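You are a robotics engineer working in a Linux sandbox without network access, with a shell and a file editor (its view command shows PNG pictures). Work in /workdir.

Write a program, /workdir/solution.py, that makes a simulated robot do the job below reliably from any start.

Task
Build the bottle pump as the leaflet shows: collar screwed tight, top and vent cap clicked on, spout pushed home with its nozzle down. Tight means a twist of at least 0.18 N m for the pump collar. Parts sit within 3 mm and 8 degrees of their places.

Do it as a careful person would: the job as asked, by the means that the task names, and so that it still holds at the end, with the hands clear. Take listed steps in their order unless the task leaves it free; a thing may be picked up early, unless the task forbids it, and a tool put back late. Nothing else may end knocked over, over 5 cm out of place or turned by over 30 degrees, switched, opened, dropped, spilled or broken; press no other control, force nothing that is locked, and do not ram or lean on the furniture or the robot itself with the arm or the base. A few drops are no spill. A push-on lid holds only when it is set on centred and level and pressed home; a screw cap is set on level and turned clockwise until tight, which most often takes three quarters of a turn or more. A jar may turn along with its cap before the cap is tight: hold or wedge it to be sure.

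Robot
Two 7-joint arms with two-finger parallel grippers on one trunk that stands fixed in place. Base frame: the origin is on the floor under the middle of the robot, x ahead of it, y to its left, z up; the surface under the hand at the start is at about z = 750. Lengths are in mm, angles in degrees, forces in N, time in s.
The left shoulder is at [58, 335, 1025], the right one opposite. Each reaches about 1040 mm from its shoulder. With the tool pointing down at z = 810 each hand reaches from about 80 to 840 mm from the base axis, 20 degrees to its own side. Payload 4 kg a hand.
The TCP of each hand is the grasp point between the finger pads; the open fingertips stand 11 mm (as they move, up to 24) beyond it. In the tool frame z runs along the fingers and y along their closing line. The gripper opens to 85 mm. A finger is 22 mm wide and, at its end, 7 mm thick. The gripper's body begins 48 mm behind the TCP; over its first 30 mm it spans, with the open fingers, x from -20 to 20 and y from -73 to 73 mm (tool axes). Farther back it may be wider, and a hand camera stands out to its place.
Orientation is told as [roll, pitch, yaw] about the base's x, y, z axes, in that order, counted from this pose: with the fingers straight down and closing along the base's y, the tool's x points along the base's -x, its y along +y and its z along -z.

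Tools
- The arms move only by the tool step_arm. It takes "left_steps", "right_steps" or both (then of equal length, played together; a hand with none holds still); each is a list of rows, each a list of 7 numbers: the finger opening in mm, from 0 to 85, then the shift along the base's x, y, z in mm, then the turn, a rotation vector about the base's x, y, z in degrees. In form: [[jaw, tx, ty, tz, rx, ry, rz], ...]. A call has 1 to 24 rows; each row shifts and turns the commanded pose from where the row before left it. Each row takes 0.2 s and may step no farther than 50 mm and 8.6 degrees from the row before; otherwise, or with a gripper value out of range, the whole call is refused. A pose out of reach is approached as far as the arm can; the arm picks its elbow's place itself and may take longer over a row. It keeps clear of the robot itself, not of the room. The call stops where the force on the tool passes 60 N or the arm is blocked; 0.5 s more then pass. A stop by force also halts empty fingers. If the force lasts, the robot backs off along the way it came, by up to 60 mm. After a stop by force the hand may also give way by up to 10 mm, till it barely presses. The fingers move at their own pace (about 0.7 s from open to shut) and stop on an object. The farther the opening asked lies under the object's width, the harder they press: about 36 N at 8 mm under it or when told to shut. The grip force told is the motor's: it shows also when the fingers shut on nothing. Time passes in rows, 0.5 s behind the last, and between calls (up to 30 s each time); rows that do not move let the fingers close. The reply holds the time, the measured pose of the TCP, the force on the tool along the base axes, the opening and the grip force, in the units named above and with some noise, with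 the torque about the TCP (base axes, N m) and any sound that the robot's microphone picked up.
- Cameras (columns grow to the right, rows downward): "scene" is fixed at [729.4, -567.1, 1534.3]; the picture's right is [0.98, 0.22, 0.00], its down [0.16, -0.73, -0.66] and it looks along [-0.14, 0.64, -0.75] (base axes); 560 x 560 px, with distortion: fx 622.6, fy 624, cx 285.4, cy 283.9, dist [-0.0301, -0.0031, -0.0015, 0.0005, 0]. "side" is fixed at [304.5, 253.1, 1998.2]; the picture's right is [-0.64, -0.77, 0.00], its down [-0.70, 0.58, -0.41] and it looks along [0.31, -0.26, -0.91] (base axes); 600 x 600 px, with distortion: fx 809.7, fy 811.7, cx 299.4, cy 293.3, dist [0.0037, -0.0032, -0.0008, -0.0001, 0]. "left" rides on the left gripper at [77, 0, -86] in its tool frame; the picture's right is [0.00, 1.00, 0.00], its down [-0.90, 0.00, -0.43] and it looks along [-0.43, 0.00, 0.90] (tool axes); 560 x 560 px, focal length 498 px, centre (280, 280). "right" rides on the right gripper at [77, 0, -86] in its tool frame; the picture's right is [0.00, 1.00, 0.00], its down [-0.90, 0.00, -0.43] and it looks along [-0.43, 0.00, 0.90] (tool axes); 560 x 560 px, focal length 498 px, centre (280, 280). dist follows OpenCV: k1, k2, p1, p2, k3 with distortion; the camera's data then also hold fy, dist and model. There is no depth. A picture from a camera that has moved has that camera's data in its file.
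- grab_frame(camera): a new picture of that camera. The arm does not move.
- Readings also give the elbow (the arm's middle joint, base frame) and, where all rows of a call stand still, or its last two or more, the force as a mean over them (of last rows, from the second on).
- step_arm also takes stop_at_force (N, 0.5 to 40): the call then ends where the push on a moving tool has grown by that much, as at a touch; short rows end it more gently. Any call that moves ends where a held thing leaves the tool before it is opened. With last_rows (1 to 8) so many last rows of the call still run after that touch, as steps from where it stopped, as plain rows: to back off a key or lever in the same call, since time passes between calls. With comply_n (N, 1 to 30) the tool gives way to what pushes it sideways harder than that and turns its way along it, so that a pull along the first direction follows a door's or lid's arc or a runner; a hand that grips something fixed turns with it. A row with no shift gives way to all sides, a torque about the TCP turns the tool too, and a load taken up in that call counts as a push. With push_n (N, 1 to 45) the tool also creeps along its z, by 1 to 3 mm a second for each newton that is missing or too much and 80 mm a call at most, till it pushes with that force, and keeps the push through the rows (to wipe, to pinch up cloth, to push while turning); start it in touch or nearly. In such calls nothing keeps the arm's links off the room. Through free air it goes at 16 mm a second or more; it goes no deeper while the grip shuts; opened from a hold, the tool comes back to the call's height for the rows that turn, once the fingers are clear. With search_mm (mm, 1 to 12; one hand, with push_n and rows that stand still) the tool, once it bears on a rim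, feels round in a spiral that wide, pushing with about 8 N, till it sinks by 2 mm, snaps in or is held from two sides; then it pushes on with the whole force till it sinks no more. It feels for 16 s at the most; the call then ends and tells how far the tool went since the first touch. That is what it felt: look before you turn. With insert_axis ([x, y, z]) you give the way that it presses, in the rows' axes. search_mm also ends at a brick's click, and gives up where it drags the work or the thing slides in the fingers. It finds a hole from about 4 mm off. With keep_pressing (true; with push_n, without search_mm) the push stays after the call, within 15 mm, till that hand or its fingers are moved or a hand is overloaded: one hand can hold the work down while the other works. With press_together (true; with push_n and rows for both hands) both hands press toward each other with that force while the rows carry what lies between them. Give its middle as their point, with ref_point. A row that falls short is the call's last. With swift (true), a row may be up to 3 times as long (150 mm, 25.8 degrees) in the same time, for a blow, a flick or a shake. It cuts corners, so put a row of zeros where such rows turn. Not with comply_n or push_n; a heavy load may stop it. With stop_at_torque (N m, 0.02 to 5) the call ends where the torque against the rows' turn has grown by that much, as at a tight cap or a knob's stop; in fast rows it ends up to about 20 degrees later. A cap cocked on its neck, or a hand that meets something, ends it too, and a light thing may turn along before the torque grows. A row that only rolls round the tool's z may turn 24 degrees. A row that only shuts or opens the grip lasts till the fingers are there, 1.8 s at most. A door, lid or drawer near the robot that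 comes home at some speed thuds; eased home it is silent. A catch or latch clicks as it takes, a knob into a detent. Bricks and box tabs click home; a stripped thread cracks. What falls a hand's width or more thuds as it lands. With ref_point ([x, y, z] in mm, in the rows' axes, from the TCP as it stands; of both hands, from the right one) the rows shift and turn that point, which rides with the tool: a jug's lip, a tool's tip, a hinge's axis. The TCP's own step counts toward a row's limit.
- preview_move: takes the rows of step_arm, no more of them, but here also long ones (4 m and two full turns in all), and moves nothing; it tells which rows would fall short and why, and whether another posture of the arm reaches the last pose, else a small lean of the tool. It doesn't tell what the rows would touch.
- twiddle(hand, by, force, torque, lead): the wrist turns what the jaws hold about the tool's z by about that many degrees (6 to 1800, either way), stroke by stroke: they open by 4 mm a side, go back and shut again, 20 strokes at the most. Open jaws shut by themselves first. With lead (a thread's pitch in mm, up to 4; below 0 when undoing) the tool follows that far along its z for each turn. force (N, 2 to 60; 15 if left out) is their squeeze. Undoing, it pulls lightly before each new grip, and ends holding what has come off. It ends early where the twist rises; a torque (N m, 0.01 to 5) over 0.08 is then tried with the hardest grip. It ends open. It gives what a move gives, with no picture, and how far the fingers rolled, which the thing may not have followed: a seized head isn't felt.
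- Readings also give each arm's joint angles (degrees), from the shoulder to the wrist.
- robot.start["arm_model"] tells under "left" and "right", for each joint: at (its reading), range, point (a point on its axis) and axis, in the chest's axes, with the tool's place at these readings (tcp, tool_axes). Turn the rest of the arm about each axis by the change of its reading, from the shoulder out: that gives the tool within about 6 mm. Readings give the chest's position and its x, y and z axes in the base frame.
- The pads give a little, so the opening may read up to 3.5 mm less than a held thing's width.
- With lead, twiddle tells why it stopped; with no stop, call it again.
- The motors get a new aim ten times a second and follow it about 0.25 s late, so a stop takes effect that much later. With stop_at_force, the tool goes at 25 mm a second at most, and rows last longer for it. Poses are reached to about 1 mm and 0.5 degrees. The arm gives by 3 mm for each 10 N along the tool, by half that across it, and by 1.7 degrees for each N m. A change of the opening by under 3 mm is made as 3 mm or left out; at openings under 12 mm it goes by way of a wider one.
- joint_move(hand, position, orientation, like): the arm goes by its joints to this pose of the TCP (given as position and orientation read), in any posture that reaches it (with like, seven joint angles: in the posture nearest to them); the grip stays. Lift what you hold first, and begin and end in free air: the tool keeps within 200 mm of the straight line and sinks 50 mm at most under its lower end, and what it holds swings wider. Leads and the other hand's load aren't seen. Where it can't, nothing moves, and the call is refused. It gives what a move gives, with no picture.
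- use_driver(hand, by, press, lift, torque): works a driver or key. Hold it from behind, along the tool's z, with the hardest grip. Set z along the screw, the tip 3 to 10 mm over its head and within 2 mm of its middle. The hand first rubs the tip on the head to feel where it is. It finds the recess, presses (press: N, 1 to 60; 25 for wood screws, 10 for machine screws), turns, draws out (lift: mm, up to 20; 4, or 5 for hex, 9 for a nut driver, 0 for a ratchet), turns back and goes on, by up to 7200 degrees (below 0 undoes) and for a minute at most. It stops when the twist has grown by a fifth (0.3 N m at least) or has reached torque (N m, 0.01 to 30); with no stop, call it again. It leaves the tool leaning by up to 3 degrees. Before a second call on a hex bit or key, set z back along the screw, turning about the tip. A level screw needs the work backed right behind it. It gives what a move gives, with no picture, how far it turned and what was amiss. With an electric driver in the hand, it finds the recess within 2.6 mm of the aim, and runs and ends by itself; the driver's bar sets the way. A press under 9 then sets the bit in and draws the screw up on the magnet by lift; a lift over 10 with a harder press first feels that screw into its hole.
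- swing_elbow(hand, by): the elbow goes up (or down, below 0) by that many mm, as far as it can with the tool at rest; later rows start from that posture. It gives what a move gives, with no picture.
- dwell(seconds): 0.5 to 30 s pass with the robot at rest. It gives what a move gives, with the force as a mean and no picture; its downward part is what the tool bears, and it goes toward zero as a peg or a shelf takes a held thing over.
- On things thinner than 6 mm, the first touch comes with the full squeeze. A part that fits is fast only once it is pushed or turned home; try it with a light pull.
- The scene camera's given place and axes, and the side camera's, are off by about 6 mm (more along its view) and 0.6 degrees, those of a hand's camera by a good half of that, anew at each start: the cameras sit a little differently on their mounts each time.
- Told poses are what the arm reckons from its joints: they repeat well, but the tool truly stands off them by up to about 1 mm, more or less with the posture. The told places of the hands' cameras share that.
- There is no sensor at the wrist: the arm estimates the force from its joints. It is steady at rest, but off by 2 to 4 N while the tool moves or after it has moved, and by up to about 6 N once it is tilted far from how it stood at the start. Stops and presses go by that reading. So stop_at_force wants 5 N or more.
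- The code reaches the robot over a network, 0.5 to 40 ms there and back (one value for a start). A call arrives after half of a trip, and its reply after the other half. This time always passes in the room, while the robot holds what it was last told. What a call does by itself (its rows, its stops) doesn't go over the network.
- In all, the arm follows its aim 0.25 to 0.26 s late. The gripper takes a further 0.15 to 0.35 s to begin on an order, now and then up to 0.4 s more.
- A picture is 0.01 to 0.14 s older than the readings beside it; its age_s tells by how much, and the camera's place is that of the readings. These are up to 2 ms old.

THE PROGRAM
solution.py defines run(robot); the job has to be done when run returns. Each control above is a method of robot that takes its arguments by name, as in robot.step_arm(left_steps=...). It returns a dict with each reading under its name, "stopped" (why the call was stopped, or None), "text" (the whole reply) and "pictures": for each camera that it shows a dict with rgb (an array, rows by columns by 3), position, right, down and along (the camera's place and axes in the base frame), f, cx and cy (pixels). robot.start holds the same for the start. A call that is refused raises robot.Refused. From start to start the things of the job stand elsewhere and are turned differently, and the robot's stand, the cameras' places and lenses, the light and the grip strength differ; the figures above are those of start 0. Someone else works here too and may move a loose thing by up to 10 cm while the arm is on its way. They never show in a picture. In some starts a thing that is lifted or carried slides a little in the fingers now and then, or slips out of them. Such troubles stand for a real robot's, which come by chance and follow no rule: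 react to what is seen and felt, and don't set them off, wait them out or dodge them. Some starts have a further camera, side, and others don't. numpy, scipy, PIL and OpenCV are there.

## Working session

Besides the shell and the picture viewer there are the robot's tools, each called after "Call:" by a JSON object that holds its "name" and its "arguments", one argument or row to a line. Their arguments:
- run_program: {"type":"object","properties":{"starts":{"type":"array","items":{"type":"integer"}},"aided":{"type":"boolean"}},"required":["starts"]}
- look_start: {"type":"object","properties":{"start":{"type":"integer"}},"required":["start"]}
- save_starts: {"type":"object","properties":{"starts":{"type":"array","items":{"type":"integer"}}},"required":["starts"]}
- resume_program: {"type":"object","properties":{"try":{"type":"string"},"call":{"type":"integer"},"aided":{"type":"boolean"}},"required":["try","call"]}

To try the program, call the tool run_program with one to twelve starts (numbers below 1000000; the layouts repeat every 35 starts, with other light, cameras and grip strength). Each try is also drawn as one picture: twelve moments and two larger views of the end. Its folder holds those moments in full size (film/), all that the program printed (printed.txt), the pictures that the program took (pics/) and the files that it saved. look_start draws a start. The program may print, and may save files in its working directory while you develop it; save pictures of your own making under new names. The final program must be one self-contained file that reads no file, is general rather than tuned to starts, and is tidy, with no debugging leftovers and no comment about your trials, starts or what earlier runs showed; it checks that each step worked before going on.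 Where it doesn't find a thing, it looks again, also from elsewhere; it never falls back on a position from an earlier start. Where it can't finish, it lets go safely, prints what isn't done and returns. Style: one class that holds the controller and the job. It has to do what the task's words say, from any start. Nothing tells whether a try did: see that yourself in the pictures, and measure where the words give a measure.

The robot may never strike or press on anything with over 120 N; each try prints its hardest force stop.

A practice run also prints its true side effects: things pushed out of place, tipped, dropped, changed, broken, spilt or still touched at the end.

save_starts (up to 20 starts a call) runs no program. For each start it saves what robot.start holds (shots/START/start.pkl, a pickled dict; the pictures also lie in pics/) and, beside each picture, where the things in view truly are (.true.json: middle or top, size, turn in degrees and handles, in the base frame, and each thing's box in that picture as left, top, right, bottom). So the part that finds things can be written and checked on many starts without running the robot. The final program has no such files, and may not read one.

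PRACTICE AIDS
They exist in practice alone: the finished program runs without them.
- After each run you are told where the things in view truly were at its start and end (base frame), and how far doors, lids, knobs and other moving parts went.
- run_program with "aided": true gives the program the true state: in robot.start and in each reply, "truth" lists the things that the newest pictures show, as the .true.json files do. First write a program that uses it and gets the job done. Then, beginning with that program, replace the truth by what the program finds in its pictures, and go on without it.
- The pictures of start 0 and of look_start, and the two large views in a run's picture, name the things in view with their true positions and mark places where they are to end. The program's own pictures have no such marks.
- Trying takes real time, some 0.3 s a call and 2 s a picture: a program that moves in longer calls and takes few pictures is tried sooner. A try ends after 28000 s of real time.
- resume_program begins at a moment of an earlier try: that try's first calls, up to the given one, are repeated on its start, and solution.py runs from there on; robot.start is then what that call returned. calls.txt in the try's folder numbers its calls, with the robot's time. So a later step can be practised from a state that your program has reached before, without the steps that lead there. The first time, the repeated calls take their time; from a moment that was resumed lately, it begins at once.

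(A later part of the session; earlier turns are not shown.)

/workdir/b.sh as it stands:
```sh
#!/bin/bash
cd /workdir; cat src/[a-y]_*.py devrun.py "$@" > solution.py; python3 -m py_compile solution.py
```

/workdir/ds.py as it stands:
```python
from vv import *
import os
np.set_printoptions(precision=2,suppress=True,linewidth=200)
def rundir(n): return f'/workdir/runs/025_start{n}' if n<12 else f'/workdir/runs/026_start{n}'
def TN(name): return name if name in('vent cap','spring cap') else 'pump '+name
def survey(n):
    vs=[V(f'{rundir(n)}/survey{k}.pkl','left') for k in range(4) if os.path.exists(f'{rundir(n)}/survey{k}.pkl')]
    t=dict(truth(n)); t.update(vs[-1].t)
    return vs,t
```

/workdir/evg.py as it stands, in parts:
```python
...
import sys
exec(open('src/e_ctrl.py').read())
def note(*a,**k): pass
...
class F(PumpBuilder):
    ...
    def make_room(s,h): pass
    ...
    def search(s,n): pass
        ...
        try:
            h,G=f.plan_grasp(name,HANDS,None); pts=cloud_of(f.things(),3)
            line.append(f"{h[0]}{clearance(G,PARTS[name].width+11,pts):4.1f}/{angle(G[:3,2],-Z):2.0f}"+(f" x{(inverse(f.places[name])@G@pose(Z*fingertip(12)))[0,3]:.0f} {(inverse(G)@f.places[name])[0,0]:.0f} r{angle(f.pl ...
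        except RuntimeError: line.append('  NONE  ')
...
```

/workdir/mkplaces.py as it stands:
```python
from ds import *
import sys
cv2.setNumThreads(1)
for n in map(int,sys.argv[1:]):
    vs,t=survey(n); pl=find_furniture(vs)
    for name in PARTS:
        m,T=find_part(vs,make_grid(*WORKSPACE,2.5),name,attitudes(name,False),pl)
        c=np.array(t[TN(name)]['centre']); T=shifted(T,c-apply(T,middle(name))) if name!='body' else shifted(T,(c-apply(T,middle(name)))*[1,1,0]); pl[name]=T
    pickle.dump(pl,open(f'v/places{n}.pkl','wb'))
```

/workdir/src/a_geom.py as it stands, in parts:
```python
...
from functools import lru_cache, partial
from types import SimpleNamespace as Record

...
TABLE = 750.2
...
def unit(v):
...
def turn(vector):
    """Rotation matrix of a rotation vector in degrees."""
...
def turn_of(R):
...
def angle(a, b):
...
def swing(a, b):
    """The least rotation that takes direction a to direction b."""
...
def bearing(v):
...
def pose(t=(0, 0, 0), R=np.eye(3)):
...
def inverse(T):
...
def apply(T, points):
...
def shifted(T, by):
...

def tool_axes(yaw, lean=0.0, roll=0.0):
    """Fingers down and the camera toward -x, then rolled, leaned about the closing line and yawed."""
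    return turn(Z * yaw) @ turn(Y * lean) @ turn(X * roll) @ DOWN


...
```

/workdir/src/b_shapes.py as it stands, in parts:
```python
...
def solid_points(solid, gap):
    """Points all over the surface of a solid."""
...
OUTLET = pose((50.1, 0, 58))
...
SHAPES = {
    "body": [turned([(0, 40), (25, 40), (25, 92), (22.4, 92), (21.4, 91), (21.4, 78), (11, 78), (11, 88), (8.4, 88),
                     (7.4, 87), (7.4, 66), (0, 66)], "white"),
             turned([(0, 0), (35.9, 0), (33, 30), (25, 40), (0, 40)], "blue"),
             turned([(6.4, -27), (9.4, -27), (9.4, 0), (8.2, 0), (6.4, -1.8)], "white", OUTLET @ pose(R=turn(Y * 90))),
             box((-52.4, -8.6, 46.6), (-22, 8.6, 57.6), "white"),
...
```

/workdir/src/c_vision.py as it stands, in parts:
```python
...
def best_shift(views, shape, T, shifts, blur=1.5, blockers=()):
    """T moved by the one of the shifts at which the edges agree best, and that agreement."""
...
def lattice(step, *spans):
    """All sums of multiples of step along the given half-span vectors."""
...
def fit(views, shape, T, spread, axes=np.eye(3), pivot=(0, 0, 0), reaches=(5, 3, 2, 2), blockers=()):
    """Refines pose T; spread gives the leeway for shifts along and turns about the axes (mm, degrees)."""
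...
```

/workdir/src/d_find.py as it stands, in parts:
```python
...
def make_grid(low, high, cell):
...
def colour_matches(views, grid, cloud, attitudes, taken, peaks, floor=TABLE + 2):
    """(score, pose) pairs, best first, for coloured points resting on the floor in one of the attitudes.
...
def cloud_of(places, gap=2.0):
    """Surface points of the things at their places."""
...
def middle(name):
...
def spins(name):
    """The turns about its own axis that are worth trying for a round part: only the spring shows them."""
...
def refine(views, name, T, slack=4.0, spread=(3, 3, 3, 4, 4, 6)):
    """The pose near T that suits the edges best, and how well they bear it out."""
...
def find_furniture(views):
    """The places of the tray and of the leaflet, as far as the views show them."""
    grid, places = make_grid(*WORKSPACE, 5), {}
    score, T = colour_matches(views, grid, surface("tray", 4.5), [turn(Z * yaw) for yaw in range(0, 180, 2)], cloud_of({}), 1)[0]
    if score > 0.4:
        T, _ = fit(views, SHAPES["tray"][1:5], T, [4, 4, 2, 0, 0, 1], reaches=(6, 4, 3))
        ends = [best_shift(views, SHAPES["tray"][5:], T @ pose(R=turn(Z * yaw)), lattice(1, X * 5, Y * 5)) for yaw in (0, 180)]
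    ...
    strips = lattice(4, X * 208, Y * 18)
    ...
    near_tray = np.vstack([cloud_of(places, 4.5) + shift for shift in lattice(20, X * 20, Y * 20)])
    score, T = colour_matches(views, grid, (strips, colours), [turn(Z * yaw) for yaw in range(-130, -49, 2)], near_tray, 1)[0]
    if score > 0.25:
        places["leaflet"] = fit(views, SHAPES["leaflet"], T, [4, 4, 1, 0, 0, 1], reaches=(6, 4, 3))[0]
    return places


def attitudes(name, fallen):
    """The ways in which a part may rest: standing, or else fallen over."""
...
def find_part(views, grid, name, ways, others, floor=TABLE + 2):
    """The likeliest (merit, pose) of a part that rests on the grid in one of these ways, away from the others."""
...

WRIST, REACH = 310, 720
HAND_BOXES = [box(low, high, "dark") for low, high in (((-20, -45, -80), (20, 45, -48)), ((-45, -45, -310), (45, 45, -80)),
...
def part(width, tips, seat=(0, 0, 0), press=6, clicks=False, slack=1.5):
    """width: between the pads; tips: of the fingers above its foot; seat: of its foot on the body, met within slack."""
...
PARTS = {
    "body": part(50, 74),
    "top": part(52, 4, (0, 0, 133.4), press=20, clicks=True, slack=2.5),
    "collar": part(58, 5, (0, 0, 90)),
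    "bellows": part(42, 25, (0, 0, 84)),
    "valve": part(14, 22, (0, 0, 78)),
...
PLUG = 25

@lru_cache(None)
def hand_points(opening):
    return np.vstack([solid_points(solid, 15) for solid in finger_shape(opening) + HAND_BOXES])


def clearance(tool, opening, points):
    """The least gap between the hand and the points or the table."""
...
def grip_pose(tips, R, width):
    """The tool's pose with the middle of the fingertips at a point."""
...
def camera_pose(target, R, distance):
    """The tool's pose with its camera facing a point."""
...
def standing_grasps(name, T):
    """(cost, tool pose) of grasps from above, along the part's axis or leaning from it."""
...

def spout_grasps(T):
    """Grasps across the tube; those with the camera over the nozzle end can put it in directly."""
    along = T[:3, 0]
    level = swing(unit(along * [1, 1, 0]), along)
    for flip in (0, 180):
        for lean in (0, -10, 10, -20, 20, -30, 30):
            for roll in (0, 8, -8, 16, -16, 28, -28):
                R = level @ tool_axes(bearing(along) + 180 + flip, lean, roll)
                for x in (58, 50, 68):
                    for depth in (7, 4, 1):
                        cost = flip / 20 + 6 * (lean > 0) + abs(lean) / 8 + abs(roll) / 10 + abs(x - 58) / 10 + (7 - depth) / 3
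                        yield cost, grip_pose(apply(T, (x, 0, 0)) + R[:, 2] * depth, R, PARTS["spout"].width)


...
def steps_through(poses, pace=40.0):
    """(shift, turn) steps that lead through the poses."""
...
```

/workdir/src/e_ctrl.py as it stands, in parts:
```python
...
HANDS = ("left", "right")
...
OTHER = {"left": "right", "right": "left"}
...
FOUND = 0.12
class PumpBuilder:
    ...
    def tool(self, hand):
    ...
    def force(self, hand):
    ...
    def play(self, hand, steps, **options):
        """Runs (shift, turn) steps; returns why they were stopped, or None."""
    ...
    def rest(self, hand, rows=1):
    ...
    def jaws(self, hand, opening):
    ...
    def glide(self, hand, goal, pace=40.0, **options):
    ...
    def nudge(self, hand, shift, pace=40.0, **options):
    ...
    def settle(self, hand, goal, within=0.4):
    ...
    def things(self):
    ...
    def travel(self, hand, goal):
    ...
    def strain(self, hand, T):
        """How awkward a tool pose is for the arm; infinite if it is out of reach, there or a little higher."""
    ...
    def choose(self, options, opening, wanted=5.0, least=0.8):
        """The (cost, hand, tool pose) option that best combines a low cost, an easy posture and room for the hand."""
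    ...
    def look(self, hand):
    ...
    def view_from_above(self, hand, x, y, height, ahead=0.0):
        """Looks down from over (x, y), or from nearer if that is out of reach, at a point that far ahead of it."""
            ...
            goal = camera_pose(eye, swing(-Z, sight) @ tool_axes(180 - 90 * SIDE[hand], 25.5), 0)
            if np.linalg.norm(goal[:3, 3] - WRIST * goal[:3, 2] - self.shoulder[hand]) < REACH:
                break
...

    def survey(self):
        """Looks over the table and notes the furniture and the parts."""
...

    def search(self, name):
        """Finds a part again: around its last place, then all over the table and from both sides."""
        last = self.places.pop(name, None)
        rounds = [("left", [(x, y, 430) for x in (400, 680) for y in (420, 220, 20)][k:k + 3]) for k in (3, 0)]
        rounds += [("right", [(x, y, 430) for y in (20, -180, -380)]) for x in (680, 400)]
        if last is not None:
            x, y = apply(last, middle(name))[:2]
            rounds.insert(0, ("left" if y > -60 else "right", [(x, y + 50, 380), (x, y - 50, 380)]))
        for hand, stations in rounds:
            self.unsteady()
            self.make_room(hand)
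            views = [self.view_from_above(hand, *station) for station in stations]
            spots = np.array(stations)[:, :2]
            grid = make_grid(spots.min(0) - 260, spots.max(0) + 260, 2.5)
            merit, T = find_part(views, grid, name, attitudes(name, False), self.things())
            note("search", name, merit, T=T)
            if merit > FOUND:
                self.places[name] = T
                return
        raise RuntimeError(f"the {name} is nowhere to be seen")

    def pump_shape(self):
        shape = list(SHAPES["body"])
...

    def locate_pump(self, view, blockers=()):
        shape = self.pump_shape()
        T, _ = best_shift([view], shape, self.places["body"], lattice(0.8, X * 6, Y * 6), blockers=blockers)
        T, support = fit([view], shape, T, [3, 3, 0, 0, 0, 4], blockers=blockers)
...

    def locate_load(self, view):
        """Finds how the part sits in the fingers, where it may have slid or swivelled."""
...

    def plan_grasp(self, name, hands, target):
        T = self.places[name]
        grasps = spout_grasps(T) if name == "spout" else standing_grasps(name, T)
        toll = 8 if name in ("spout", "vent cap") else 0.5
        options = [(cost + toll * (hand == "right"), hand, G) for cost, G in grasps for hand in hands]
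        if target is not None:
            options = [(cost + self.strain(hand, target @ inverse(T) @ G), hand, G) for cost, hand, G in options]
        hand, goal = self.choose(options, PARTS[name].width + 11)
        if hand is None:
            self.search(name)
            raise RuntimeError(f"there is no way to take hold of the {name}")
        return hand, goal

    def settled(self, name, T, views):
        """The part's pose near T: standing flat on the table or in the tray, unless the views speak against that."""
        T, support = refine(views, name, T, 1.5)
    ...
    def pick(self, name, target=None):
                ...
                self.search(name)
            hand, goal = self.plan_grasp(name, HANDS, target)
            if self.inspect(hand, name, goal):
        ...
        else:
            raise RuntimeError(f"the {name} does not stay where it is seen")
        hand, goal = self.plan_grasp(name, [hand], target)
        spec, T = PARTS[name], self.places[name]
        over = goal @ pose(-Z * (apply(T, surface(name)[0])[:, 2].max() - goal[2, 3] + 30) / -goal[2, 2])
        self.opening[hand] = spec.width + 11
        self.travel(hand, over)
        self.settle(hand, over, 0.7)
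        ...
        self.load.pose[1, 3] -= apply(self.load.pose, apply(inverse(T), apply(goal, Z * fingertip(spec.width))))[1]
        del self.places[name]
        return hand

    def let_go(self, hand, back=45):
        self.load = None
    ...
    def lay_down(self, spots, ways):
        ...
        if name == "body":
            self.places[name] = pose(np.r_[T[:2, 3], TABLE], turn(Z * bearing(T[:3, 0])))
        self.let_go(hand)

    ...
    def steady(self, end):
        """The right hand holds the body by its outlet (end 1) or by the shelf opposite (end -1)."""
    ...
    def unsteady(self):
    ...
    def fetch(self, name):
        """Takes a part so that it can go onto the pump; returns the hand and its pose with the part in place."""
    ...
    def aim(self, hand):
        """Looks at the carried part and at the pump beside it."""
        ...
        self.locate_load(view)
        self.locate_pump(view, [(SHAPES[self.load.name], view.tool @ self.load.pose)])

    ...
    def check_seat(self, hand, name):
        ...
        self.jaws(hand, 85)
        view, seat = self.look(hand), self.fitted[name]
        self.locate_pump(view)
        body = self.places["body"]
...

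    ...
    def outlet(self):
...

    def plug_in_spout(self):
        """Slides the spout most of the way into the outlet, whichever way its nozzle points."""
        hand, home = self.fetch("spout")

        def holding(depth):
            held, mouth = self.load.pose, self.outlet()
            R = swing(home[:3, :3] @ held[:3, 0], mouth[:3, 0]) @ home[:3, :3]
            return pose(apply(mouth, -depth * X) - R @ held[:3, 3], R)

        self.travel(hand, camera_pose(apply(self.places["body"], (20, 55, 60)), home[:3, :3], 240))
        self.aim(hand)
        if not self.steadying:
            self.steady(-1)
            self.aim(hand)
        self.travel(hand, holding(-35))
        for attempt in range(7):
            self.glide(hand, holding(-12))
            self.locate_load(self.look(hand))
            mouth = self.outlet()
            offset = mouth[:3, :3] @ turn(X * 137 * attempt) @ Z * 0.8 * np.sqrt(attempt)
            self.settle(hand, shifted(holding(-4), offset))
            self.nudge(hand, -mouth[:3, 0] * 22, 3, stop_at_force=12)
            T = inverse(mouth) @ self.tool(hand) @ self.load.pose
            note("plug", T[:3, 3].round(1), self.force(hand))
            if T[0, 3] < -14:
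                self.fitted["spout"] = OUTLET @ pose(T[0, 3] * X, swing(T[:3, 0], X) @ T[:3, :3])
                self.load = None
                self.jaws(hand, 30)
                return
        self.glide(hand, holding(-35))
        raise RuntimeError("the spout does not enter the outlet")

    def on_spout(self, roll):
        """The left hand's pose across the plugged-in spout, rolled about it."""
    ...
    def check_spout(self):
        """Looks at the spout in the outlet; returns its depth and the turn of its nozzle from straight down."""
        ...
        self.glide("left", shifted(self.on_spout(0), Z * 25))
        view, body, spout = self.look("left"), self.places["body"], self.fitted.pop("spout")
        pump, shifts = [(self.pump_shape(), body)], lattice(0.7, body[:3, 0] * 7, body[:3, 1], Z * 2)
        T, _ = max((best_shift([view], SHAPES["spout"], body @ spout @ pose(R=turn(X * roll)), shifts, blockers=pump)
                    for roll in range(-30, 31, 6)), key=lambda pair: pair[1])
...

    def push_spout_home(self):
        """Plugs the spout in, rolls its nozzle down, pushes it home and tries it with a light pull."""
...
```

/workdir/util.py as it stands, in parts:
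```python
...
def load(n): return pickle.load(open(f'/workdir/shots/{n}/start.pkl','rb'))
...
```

View /workdir/v/a.png

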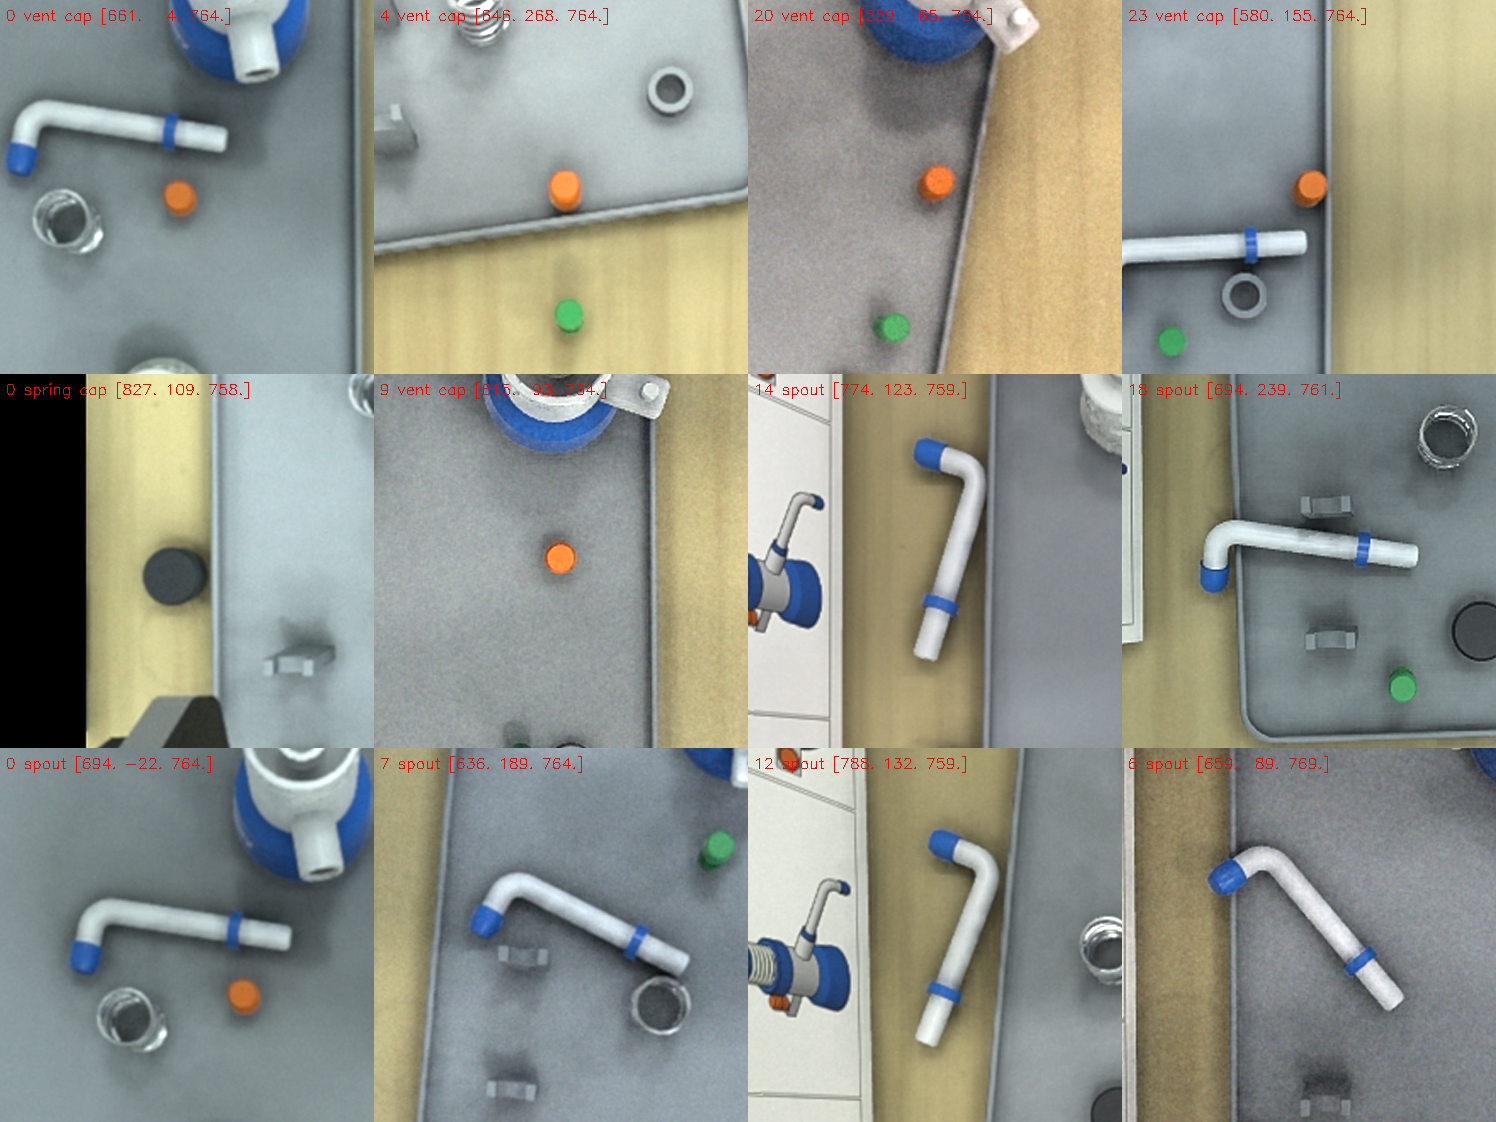

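```bash
cd /workdir; cat > ed.py <<'E'
import re
class Ed:
    def __init__(s,p): s.p='/workdir/src/'+p; s.s=open(s.p).read()
    def rep(s,a,b):
        assert s.s.count(a)==1,(s.s.count(a),a)
        s.s=s.s.replace(a,b)
    def method(s,name,new):
        m=re.search(r'    def '+name+r'\(.*?(?=\n    def |\n    # ----|\Z)',s.s,re.S); assert m,name
        s.s=s.s[:m.start()]+(new.rstrip('\n')+'\n' if new else '')+s.s[m.end()+(not new):]
    def func(s,name,new):
        m=re.search(r'^def '+name+r'\(.*?(?=\n\n\n|\n*\Z)',s.s,re.S|re.M); assert m,name
        s.s=s.s[:m.start()]+new.rstrip('\n')+s.s[m.end():]
    def save(s): open(s.p,'w').write(s.s)
E
cat > t.py <<'E'
from ed import Ed
b=Ed('b_shapes.py')
b.rep('''@lru_cache(None)
def surface(name, gap=2.0):
    """Surface points of a named shape, and their colours."""
    clouds = [solid_points(solid, gap) for solid in SHAPES[name]]
    return np.vstack(clouds), np.repeat([solid.colour for solid in SHAPES[name]], [len(c) for c in clouds])
''','''def painted_points(shape, gap=2.0):
    """Surface points of a shape, and their colours."""
    clouds = [solid_points(solid, gap) for solid in shape]
    return np.vstack(clouds), np.repeat([solid.colour for solid in shape], [len(c) for c in clouds])


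@lru_cache(None)
def surface(name, gap=2.0):
    return painted_points(SHAPES[name], gap)
''')
b.save()
d=Ed('d_find.py')
d.func('refine','''def refine(views, name, T, slack=4.0, spread=(3, 3, 3, 4, 4, 6), extras=()):
    """The pose near T that suits the edges best, and how well they bear it out; extras are solids fitted to the part."""
    shape, shifts = SHAPES[name] + list(extras), lattice(slack / 4, X * slack, Y * slack)
    T, _ = max((best_shift(views, shape, T @ spin, shifts) for spin in spins(name)), key=lambda pair: pair[1])
    return fit(views, shape, T, spread, pivot=middle(name), reaches=(5, 4, 3, 2, 2))
''')
d.func('find_part','''def find_part(views, grid, name, ways, others, floor=TABLE + 2, extras=()):
    """The likeliest (merit, pose) of a part that rests on the grid in one of these ways, away from the others."""
    taken = cloud_of({key: T for key, T in others.items() if key not in ("tray", name)})
    matches = colour_matches(views, grid, painted_points(SHAPES[name] + list(extras)), ways, taken, 4, floor)
    results = []
    for score, T in matches[:4]:
        if score > 0.5 * matches[0][0] or not results:
            T, support = refine(views, name, T, extras=extras)
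            results.append((np.sqrt(max(score, 0)) * support ** 2, T))
    return max(results, key=lambda pair: pair[0])
''')
d.rep('''cloud_of({}), 1)[0]''','''cloud_of({}), 1, TABLE)[0]''')
d.rep('''    score, T = colour_matches(views, grid, surface("tray", 4.5), [turn(Z * yaw) for yaw in range(0, 180, 2)], cloud_of({}), 1, TABLE)[0]''',
'''    headings = [turn(Z * yaw) for yaw in range(-180, 0, 2)]
    score, T = colour_matches(views, grid, surface("tray", 4.5), headings, cloud_of({}), 1, TABLE)[0]''')
d.rep('''[turn(Z * yaw) for yaw in range(-130, -49, 2)], near_tray, 1)[0]''','''headings[25:66], near_tray, 1, TABLE)[0]''')
d.rep('[4, 4, 2, 0, 0, 1]','[4, 4, 0, 0, 0, 1]')
d.rep('[4, 4, 1, 0, 0, 1]','[4, 4, 0, 0, 0, 1]')
d.func('spout_grasps','''def spout_grasps(T):
    """Grasps across the tube; those near its middle, with the camera over the nozzle end, can put it in directly."""
    along = T[:3, 0]
    level = swing(unit(along * [1, 1, 0]), along)
    for flip, lean, roll in product((0, 180), (0, -10, 10, -20, 20, -30, 30), (0, 8, -8, 16, -16, 28, -28)):
        R = level @ tool_axes(bearing(along) + 180 + flip, lean, roll)
        for x, depth in product((58, 50, 68, 77, 43, 11), (7, 4, 1)):
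            regrasp = flip > 0 or lean > 0 or x < 50
            cost = 7 * regrasp + abs(lean) / 8 + abs(roll) / 10 + min(abs(x - 58) / 10, 2) + (7 - depth) / 3
            yield cost, grip_pose(apply(T, (x, 0, 0)) + R[:, 2] * depth, R, PARTS["spout"].width)
''')
d.rep('''    "bellows": part(42, 25, (0, 0, 84)),''','''    "bellows": part(42, 25, (0, 0, 84), press=11),''')
d.save()
a=Ed('a_geom.py'); a.rep('from types','from itertools import product\nfrom types'); a.save()
e=Ed('e_ctrl.py')
e.method('search','''    def search(self, name):
        """Finds a part again: around its last place, then all over the table and from both sides."""
        rounds = [("left", [(x, y, 430) for y in (420, 220, 20)]) for x in (680, 400)]
        rounds += [("right", [(x, y, 430) for y in (20, -180, -380)]) for x in (680, 400)]
        if name in self.places:
            x, y = apply(self.places[name], middle(name))[:2]
            hand = OTHER[self.load.hand] if self.load else "left" if y > -60 else "right"
            rounds.insert(0, (hand, [(x, y + 50, 380), (x, y - 50, 380)]))
        others, extras = (self.places, self.fittings()) if name == "body" else (self.things(), ())
        for hand, stations in rounds:
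            self.unsteady()
            self.make_room(hand)
            views = [self.view_from_above(hand, *station) for station in stations]
            spots = np.array(stations)[:, :2]
            grid = make_grid(spots.min(0) - 260, spots.max(0) + 260, 2.5)
            merit, T = find_part(views, grid, name, attitudes(name, False), others, extras=extras)
            note("search", name, merit, T=T)
            if merit > FOUND:
                self.places[name] = upright(T) if name == "body" else T
                return
        raise RuntimeError(f"the {name} is nowhere to be seen")
''')
e.method('pump_shape','''    def fittings(self):
        """The solids of the parts on the pump, in the body's frame."""
        return [Record(**{**vars(solid), "frame": T @ solid.frame})
                for name, T in self.fitted.items() for solid in SHAPES[name] if name != "spring"]
''')
e.rep('shape = self.pump_shape()','shape = SHAPES["body"] + self.fittings()')
e.rep('lattice(0.8, X * 6, Y * 6)','lattice(0.8, X * 9, Y * 9)')
e.rep('''            self.places[name] = pose(np.r_[T[:2, 3], TABLE], turn(Z * bearing(T[:3, 0])))''','''            self.places[name] = upright(T)''')
e.method('plan_grasp','''    def plan_grasp(self, name, hands, target):
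        """The hand, its pose and its opening for taking a part; the jaws open less where there is little room."""
        T = self.places[name]
        grasps = spout_grasps(T) if name == "spout" else standing_grasps(name, T)
        toll = 8 if name in ("spout", "vent cap") else 0.5
        options = [(cost + toll * (hand == "right"), hand, G) for cost, G in grasps for hand in hands]
        if target is not None:
            options = [(cost + self.strain(hand, target @ inverse(T) @ G), hand, G) for cost, hand, G in options]
        for margin, least in ((11, 2.0), (7, 0.5)):
            hand, goal = self.choose(options, PARTS[name].width + margin, least=least)
            if hand:
                return hand, goal, PARTS[name].width + margin
        self.search(name)
        raise RuntimeError(f"there is no way to take hold of the {name}")
''')
e.rep('hand, goal = self.plan_grasp(name, HANDS, target)','hand, goal, _ = self.plan_grasp(name, HANDS, target)')
e.rep('hand, goal = self.plan_grasp(name, [hand], target)','hand, goal, opening = self.plan_grasp(name, [hand], target)')
e.rep('''        self.opening[hand] = spec.width + 11
        self.travel(hand, over)''','''        self.opening[hand] = float(opening)
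        self.travel(hand, over)''')
e.method('plug_in_spout','''    def plug_in_spout(self):
        """Slides the spout most of the way into the outlet, whichever way its nozzle points."""
        hand, home = self.fetch("spout")

        def holding(depth):
            held, mouth = self.load.pose, self.outlet()
            R = swing(home[:3, :3] @ held[:3, 0], mouth[:3, 0]) @ home[:3, :3]
            return pose(apply(mouth, -depth * X) - R @ held[:3, 3], R)

        for attempt in range(6):
            self.travel(hand, camera_pose(apply(self.places["body"], (20, 55, 60)), home[:3, :3], 240))
            self.aim(hand)
            if not self.steadying:
                self.steady(-1)
                self.aim(hand)
            self.travel(hand, holding(-30))
            self.locate_load(self.look(hand))
            mouth = self.outlet()
            offset = mouth[:3, :3] @ turn(X * 137 * attempt) @ Z * 0.8 * np.sqrt(attempt)
            self.settle(hand, shifted(holding(-4), offset))
            self.nudge(hand, -mouth[:3, 0] * 22, 3, stop_at_force=10)
            T = inverse(mouth) @ self.tool(hand) @ self.load.pose
            note("plug", T[:3, 3].round(1), self.force(hand))
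            if T[0, 3] < -14:
                self.fitted["spout"] = OUTLET @ pose(T[0, 3] * X, swing(T[:3, 0], X) @ T[:3, :3])
                self.load = None
                self.jaws(hand, 30)
                return
            self.glide(hand, holding(-30))
        raise RuntimeError("the spout does not enter the outlet")
''')
e.rep('''        view, body, spout = self.look("left"), self.places["body"], self.fitted.pop("spout")
        pump, shifts = [(self.pump_shape(), body)], lattice(0.7, body[:3, 0] * 7, body[:3, 1], Z * 2)
''','''        view, spout = self.look("left"), self.fitted["spout"]
        self.locate_pump(view, without="spout")
        del self.fitted["spout"]
        body = self.places["body"]
        pump, shifts = [(SHAPES["body"] + self.fittings(), body)], lattice(0.7, body[:3, 0] * 8, body[:3, 1], Z * 2)
''')
e.method('fittings','''    def fittings(self, without=None):
        """The solids of the parts on the pump, in the body's frame."""
        return [Record(**{**vars(solid), "frame": T @ solid.frame})
                for name, T in self.fitted.items() for solid in SHAPES[name] if name not in ("spring", without)]
''')
e.method('locate_pump','''    def locate_pump(self, view, without=None):
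        """Finds the pump near its last place, leaving a doubtful part out of account."""
        shape = SHAPES["body"] + self.fittings(without)
        blockers = [(SHAPES[without], self.places["body"] @ self.fitted[without])] if without else []
        if self.load:
            blockers.append((SHAPES[self.load.name], view.tool @ self.load.pose))
        T, _ = best_shift([view], shape, self.places["body"], lattice(0.8, X * 9, Y * 9), blockers=blockers)
        T, support = fit([view], shape, T, [3, 3, 0, 0, 0, 4], blockers=blockers)
        note("pump", "body", support, T=T)
        if support < 0.42:
            self.search("body")
            raise RuntimeError("the pump was not where it stood")
        self.places["body"] = T
''')
e.rep('''        self.locate_pump(view, [(SHAPES[self.load.name], view.tool @ self.load.pose)])''','''        self.locate_pump(view)''')
e.rep('''        view, seat = self.look(hand), self.fitted[name]
        self.locate_pump(view)''','''        view, seat = self.look(hand), self.fitted[name]
        self.locate_pump(view, without=name)''')
e.method('push_spout_home','''    def bear(self, idle, wanted, limit):
        """Moves the left hand along the outlet, by limit at most, till the right one feels the wanted pull (N)."""
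        axis, gone = self.outlet()[:3, 0], 0.0
        for _ in range(16):
            missing = wanted - (self.force("right") - idle) @ axis
            step = np.clip(0.33 * missing, -3, 3)
            gone += step
            note("bear", wanted, missing, gone)
            if abs(missing) < 1 or abs(gone) > limit:
                break
            self.play("left", [(axis * step, np.zeros(3))] + [(np.zeros(3), np.zeros(3))] * 3)
        return abs(missing) < 1

    def push_spout_home(self):
        """Plugs the spout in, rolls its nozzle down, pushes it home and tries it with a light pull."""
        if "spout" not in self.fitted:
            self.plug_in_spout()
        hand, fast = "left", False
        for _ in range(8):
            depth, roll = self.check_spout()
            if fast and abs(roll) < 5 and depth > PLUG - 2:
                return
            stroke = np.clip(roll, -70, 70)
            start = np.clip(stroke, -35, 35)
            self.opening[hand] = 26.0
            self.glide(hand, shifted(self.on_spout(start), -self.on_spout(start)[:3, 2] * 20))
            self.glide(hand, self.on_spout(start), 10)
            self.jaws(hand, 3)
            if abs(stroke) > 2:
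                self.play(hand, steps_through([self.on_spout(start - stroke * k) for k in np.linspace(0, 1, 12)]))
                self.fitted["spout"] = self.fitted["spout"] @ pose(R=turn(-X * stroke))
            if abs(roll) < 6:
                self.rest(hand, 3)
                idle = self.force("right")
                fast = self.bear(idle, -15, 25) and self.bear(idle, 5, 14)
                self.bear(idle, -12, 20)
                self.bear(idle, 0, 10)
                self.fitted["spout"][0, 3] = OUTLET[0, 3] - PLUG
            self.jaws(hand, 26)
            self.nudge(hand, -self.tool(hand)[:3, 2] * 20)
        raise RuntimeError("the spout does not hold with its nozzle down")
''')
e.save()
a=Ed('a_geom.py')
a.rep('''def tool_axes(''','''def upright(T):
    """The pose stood straight on the table."""
    return pose(np.r_[T[:2, 3], TABLE], turn(Z * bearing(T[:3, 0])))


def tool_axes(''')
a.save()
E
./py t.py && ./b.sh && (./py mkplaces.py $(seq 0 11) & ./py mkplaces.py $(seq 12 23); wait); sed -i 's/h,G=f.plan_grasp(name,HANDS,None)/h,G,op=f.plan_grasp(name,HANDS,None)/; s/clearance(G,PARTS\[name\].width+11,pts)/clearance(G,op,pts)/; s/{h\[0\]}/{h[0].upper() if op<PARTS[name].width+10 else h[0]}/' evg.py; (./py evg.py $(seq 0 11) > v/o1 & ./py evg.py $(seq 12 23) > v/o2; wait; cat v/o1 v/o2)
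```

```text
 0 r 5.5/ 0 l 5.5/ 4 l 5.5/ 0 l 5.5/ 8 l 3.1/24 l 5.5/ 0 r 5.0/ 8 r 5.4/ 2 l 5.6/ 8 x58 1 r92
 1 l 5.5/ 0 l 4.9/ 2 l 5.5/ 0 l 5.5/ 1 l 5.5/ 1 l 5.5/ 0 r 5.5/ 1 l 5.5/ 1 l 5.6/ 1 x58 1 r2
 2 l 5.5/ 0 l 5.5/ 1 l 5.5/ 1 l 5.5/12 l 5.5/ 0 l 5.5/ 0 r 5.5/ 0 r 5.5/ 2   NONE  
 3 l 5.5/ 0 l 4.9/24 l 5.5/ 2 l 5.5/ 2 l 5.4/ 9 r 5.5/ 0 r 5.5/ 3 l 5.5/ 1 l 5.6/ 8 x50 -1 r62
 4 l 5.5/ 0 l 5.3/ 9 l 5.5/ 1 l 5.5/ 1 l 5.5/ 8 r 5.5/16 r 5.5/ 9 r 5.5/ 0 l 5.6/ 8 x58 1 r61
 5 l 5.5/ 0 l 5.3/ 9 l 5.5/ 1 l 5.5/24 l 5.5/ 0 l 5.5/ 9 r 5.5/10 r 5.5/ 1 l 4.6/ 8 x58 1 r2
 6 l 5.5/ 0 l 3.4/ 1 l 5.5/ 4 l 5.5/ 0 l 5.5/ 0 r 5.5/ 0 r 5.2/ 4 r 5.5/ 2 l 4.3/ 2 x58 1 r116
 7 l 5.5/ 0 l 5.5/ 1 l 5.5/ 1 l 5.5/ 1 l 5.5/ 0 l 5.5/ 0 l 5.5/ 0 l 5.5/ 1 l 2.4/ 9 x77 1 r93
 8 l 5.5/ 0 l 5.5/ 1 l 5.5/ 0 l 5.6/ 2 l 5.2/12 l 5.5/ 0 r 4.9/17 r 5.5/ 1 l 5.6/ 9 x58 1 r57
 9 l 5.5/ 0 l 3.5/ 0 l 5.5/ 0 r 5.5/ 1 l 3.8/24 l 5.5/ 9 r 5.5/ 2 r 5.5/ 1 l 5.2/ 8 x58 1 r4
10 l 5.5/ 0 l 2.9/ 1 l 5.5/ 1 l 5.5/14 l 5.5/ 2 r 5.5/ 9 l 5.5/ 1 r 5.5/ 1 l 5.6/ 2 x58 1 r94
11 l 5.5/ 1 l 4.7/ 8 l 5.5/ 1 l 5.5/ 1 l 3.4/24 l 5.5/ 9 r 5.5/ 1 r 5.5/ 1 l 5.6/ 3 x50 1 r4
12 l 5.5/ 0 l 5.5/ 1 l 5.5/ 1 l 5.5/ 1 l 5.5/ 1 l 5.5/ 0 r 5.5/ 0 l 5.5/ 1 l 3.9/16 x11 -1 r93
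13 l 5.5/ 0 l 2.8/ 1 l 5.5/ 1 l 5.5/23 l 5.5/ 1 l 5.5/ 9 r 5.5/ 0 l 5.5/ 1 l 5.0/ 3 x68 -1 r94
14 l 5.5/ 0 l 5.0/ 1 l 5.5/ 1 l 5.6/ 2 l 5.1/15 l 5.5/ 0 r 5.5/ 1 l 5.5/ 1 L 1.4/ 8 x11 -1 r94
15 l 5.5/ 0 l 3.4/ 1 l 5.5/ 0 l 5.6/ 3 l 5.5/ 1 l 5.5/ 1 l 5.5/ 1 l 5.5/ 0 l 3.0/ 9 x58 1 r96
16 r 5.5/ 0 l 5.5/ 2 l 5.5/ 1 r 5.5/18 l 5.0/ 0 r 5.5/ 0 r 5.5/ 1 r 5.5/ 0 l 4.4/ 3 x58 1 r5
17 l 5.5/ 0 l 5.1/ 8 l 5.5/ 1 l 5.6/ 1 l 5.5/ 9 l 5.5/11 l 5.5/ 1 l 5.5/ 1 l 5.6/ 2 x58 1 r2
18 l 5.5/ 0 l 5.5/ 1 l 5.5/ 0 l 5.5/ 2 l 5.5/ 1 r 5.5/ 8 r 5.5/ 1 l 5.5/ 0 l 4.1/ 4 x77 1 r61
19 l 5.5/ 0 l 5.5/ 1 l 5.5/ 0 r 5.5/ 2 l 5.5/ 1 l 5.5/ 0 l 5.5/ 1 l 5.5/ 1 l 5.3/ 8 x68 1 r61
20 l 5.5/ 0 l 3.5/ 0 l 5.5/ 1 l 5.5/ 5 l 5.5/ 1 l 5.5/ 8 r 5.5/ 1 l 5.5/ 1 l 5.6/ 8 x58 1 r3
21 l 5.5/ 0 l 5.2/ 7 l 5.5/ 1 l 5.0/ 1 l 5.5/ 1 l 5.5/ 0 l 5.5/ 1 l 5.5/ 1 l 4.0/ 8 x58 1 r95
22 l 5.5/ 0 l 2.1/ 7 l 5.5/ 0 l 5.5/ 6 l 5.5/ 0 l 5.5/ 0 r 5.5/ 0 l 5.5/ 1 l 5.6/ 3 x58 1 r95
23 r 5.5/ 0 l 3.9/ 8 l 5.5/ 0 l 5.5/ 8 l 3.8/24 r 5.5/ 8 r 5.5/ 1 r 5.3/ 2 l 5.6/ 3 x58 1 r93
```

```bash
cd /workdir; cat > t.py <<'E'
from ed import Ed
d=Ed('d_find.py'); d.rep('WRIST, REACH = 310, 720','WRIST, REACH = 310, 726'); d.save()
e=Ed('e_ctrl.py')
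e.method('strain','''    def within_reach(self, hand, T):
        return np.linalg.norm(T[:3, 3] - WRIST * T[:3, 2] - self.shoulder[hand]) < REACH

    def strain(self, hand, T):
        """How awkward a tool pose is for the arm; infinite if it is out of reach, there or on the way there."""
        easy = swing(-Z, T[:3, 2]) @ tool_axes(bearing(T[:3, 3] - self.shoulder[hand]) + 180)
        twist = abs(turn_of(easy.T @ T[:3, :3])[2])
        possible = twist < 150 and self.within_reach(hand, T) and self.within_reach(hand, shifted(T, 50 * (Z - T[:3, 2])))
        return (twist / 100) ** 2 if possible else np.inf
''')
e.rep('''            if np.linalg.norm(goal[:3, 3] - WRIST * goal[:3, 2] - self.shoulder[hand]) < REACH:''','''            if self.within_reach(hand, goal):''')
e.rep('''        for margin, least in ((11, 2.0), (7, 0.5)):
            hand, goal = self.choose(options, PARTS[name].width + margin, least=least)
            if hand:
                return hand, goal, PARTS[name].width + margin
''','''        for margin, least, graze in ((11, 2.0, 0.0), (7, 0.5, 1.5)):
            opening = PARTS[name].width + margin
            hand, goal = self.choose([(cost, hand, shifted(G, Z * graze)) for cost, hand, G in options], opening, least=least)
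            if hand:
                return hand, shifted(goal, -Z * graze), float(opening)
''')
e.rep('self.opening[hand] = float(opening)','self.opening[hand] = opening')
e.rep('''        del self.places[name]
        return hand
''','''        del self.places[name]
        self.nudge(hand, 20 * (Z - goal[:3, 2]))
        return hand
''')
e.save()
E
./py t.py && ./b.sh; (./py evg.py 0 2 7 9 > v/o1 & ./py evg.py 12 14 18 22 > v/o2; wait; cat v/o1 v/o2); cat > e22.py <<'E'
from ds import *
for n in range(24):
    pl=pk(f'v/places{n}.pkl'); t=survey(n)[1]['pump spout']; T=pl['spout']; p=apply(T,surface('spout')[0])
    print(n,'roll %.0f'%turn_of(swing(T[:3,0],X)@T[:3,:3]@np.eye(3))[0] if 0 else '', 'angle %.0f'%angle(T[:3,2],Z),'pitch %.0f'%(90-angle(T[:3,0],Z)),t['tilt'],t['foot_top_z'],p[:,2].min().round(),p[:,2].max().round(),t['size'])
E
./py e22.py
```

```text
 0 r 5.5/ 0 l 5.5/ 4 l 5.5/ 0 l 5.5/ 8 l 4.2/16 l 5.5/ 0 r 5.5/ 2 r 5.4/ 2 l 5.6/ 8 x58 1 r92
 2 l 5.5/ 0 l 5.5/ 1 l 5.5/ 1 l 5.5/12 l 5.5/ 0 l 5.5/ 0 r 5.5/ 0 r 5.5/ 2 L 0.8/ 9 x11 -1 r91
 7 l 5.5/ 0 l 5.5/ 1 l 5.5/ 1 l 5.5/ 1 l 5.5/ 0 l 5.5/ 0 l 5.5/ 0 l 5.5/ 1 l 2.4/ 9 x77 1 r93
 9 l 5.5/ 0 l 3.5/ 0 l 5.5/ 0 r 5.5/ 1 l 5.3/16 l 5.5/ 9 r 5.5/ 2 r 5.5/ 1 l 5.2/ 8 x58 1 r4
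12 l 5.5/ 0 l 5.5/ 1 l 5.5/ 1 l 5.5/ 1 l 5.5/ 1 l 5.5/ 0 r 5.5/ 0 l 5.5/ 1 l 3.9/ 9 x11 -1 r93
14 l 5.5/ 0 l 5.0/ 1 l 5.5/ 1 l 5.6/ 2 l 5.1/15 l 5.5/ 0 r 5.5/ 1 l 5.5/ 1 L 0.3/ 8 x11 -1 r94
18 l 5.5/ 0 l 5.5/ 1 l 5.5/ 0 l 5.5/ 2 l 5.5/ 1 l 5.5/ 8 r 5.5/ 1 l 5.5/ 0 l 4.1/ 4 x77 1 r61
22 l 5.5/ 0 l 2.1/ 7 l 5.5/ 0 l 5.5/ 6 l 5.5/ 0 l 5.5/ 0 l 5.5/ 0 l 5.5/ 1 l 5.6/ 3 x58 1 r95
0  angle 92 pitch -2 95 [750.0, 777.0] 755.0 774.0 [110.0, 18.0, 43.0]
1  angle 2 pitch -1 0 [759.0, 802.0] 759.0 803.0 [110.0, 18.0, 43.0]
2  angle 91 pitch 6 70 [736.0, 785.0] 747.0 773.0 [110.0, 18.0, 43.0]
3  angle 62 pitch -8 97 [749.0, 788.0] 746.0 787.0 [110.0, 18.0, 43.0]
4  angle 61 pitch 1 90 [760.0, 781.0] 755.0 785.0 [110.0, 18.0, 43.0]
5  angle 2 pitch -2 0 [759.0, 802.0] 758.0 803.0 [110.0, 18.0, 43.0]
6  angle 116 pitch -2 118 [747.0, 790.0] 755.0 782.0 [110.0, 18.0, 43.0]
7  angle 93 pitch -3 95 [750.0, 777.0] 754.0 774.0 [110.0, 18.0, 43.0]
8  angle 57 pitch 5 58 [736.0, 786.0] 749.0 777.0 [110.0, 18.0, 43.0]
9  angle 4 pitch -1 0 [759.0, 802.0] 759.0 803.0 [110.0, 18.0, 43.0]
10  angle 94 pitch -2 95 [750.0, 777.0] 755.0 773.0 [110.0, 18.0, 43.0]
11  angle 4 pitch -3 0 [759.0, 802.0] 756.0 804.0 [110.0, 18.0, 43.0]
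12  angle 93 pitch -4 95 [745.0, 772.0] 749.0 769.0 [110.0, 18.0, 43.0]
13  angle 94 pitch -3 95 [750.0, 777.0] 755.0 774.0 [110.0, 18.0, 43.0]
14  angle 94 pitch -2 95 [745.0, 772.0] 750.0 768.0 [110.0, 18.0, 43.0]
15  angle 96 pitch -5 95 [745.0, 772.0] 748.0 769.0 [110.0, 18.0, 43.0]
16  angle 5 pitch 3 0 [759.0, 802.0] 761.0 801.0 [110.0, 18.0, 43.0]
17  angle 2 pitch 2 0 [759.0, 802.0] 761.0 802.0 [110.0, 18.0, 43.0]
18  angle 61 pitch 4 63 [738.0, 783.0] 749.0 775.0 [110.0, 18.0, 43.0]
19  angle 61 pitch 2 62 [738.0, 784.0] 748.0 775.0 [110.0, 18.0, 43.0]
20  angle 3 pitch 2 0 [759.0, 802.0] 761.0 802.0 [110.0, 18.0, 43.0]
21  angle 95 pitch -1 95 [745.0, 772.0] 749.0 768.0 [110.0, 18.0, 43.0]
22  angle 95 pitch -3 95 [750.0, 777.0] 755.0 773.0 [110.0, 18.0, 43.0]
23  angle 93 pitch -3 95 [750.0, 777.0] 755.0 774.0 [110.0, 18.0, 43.0]
```

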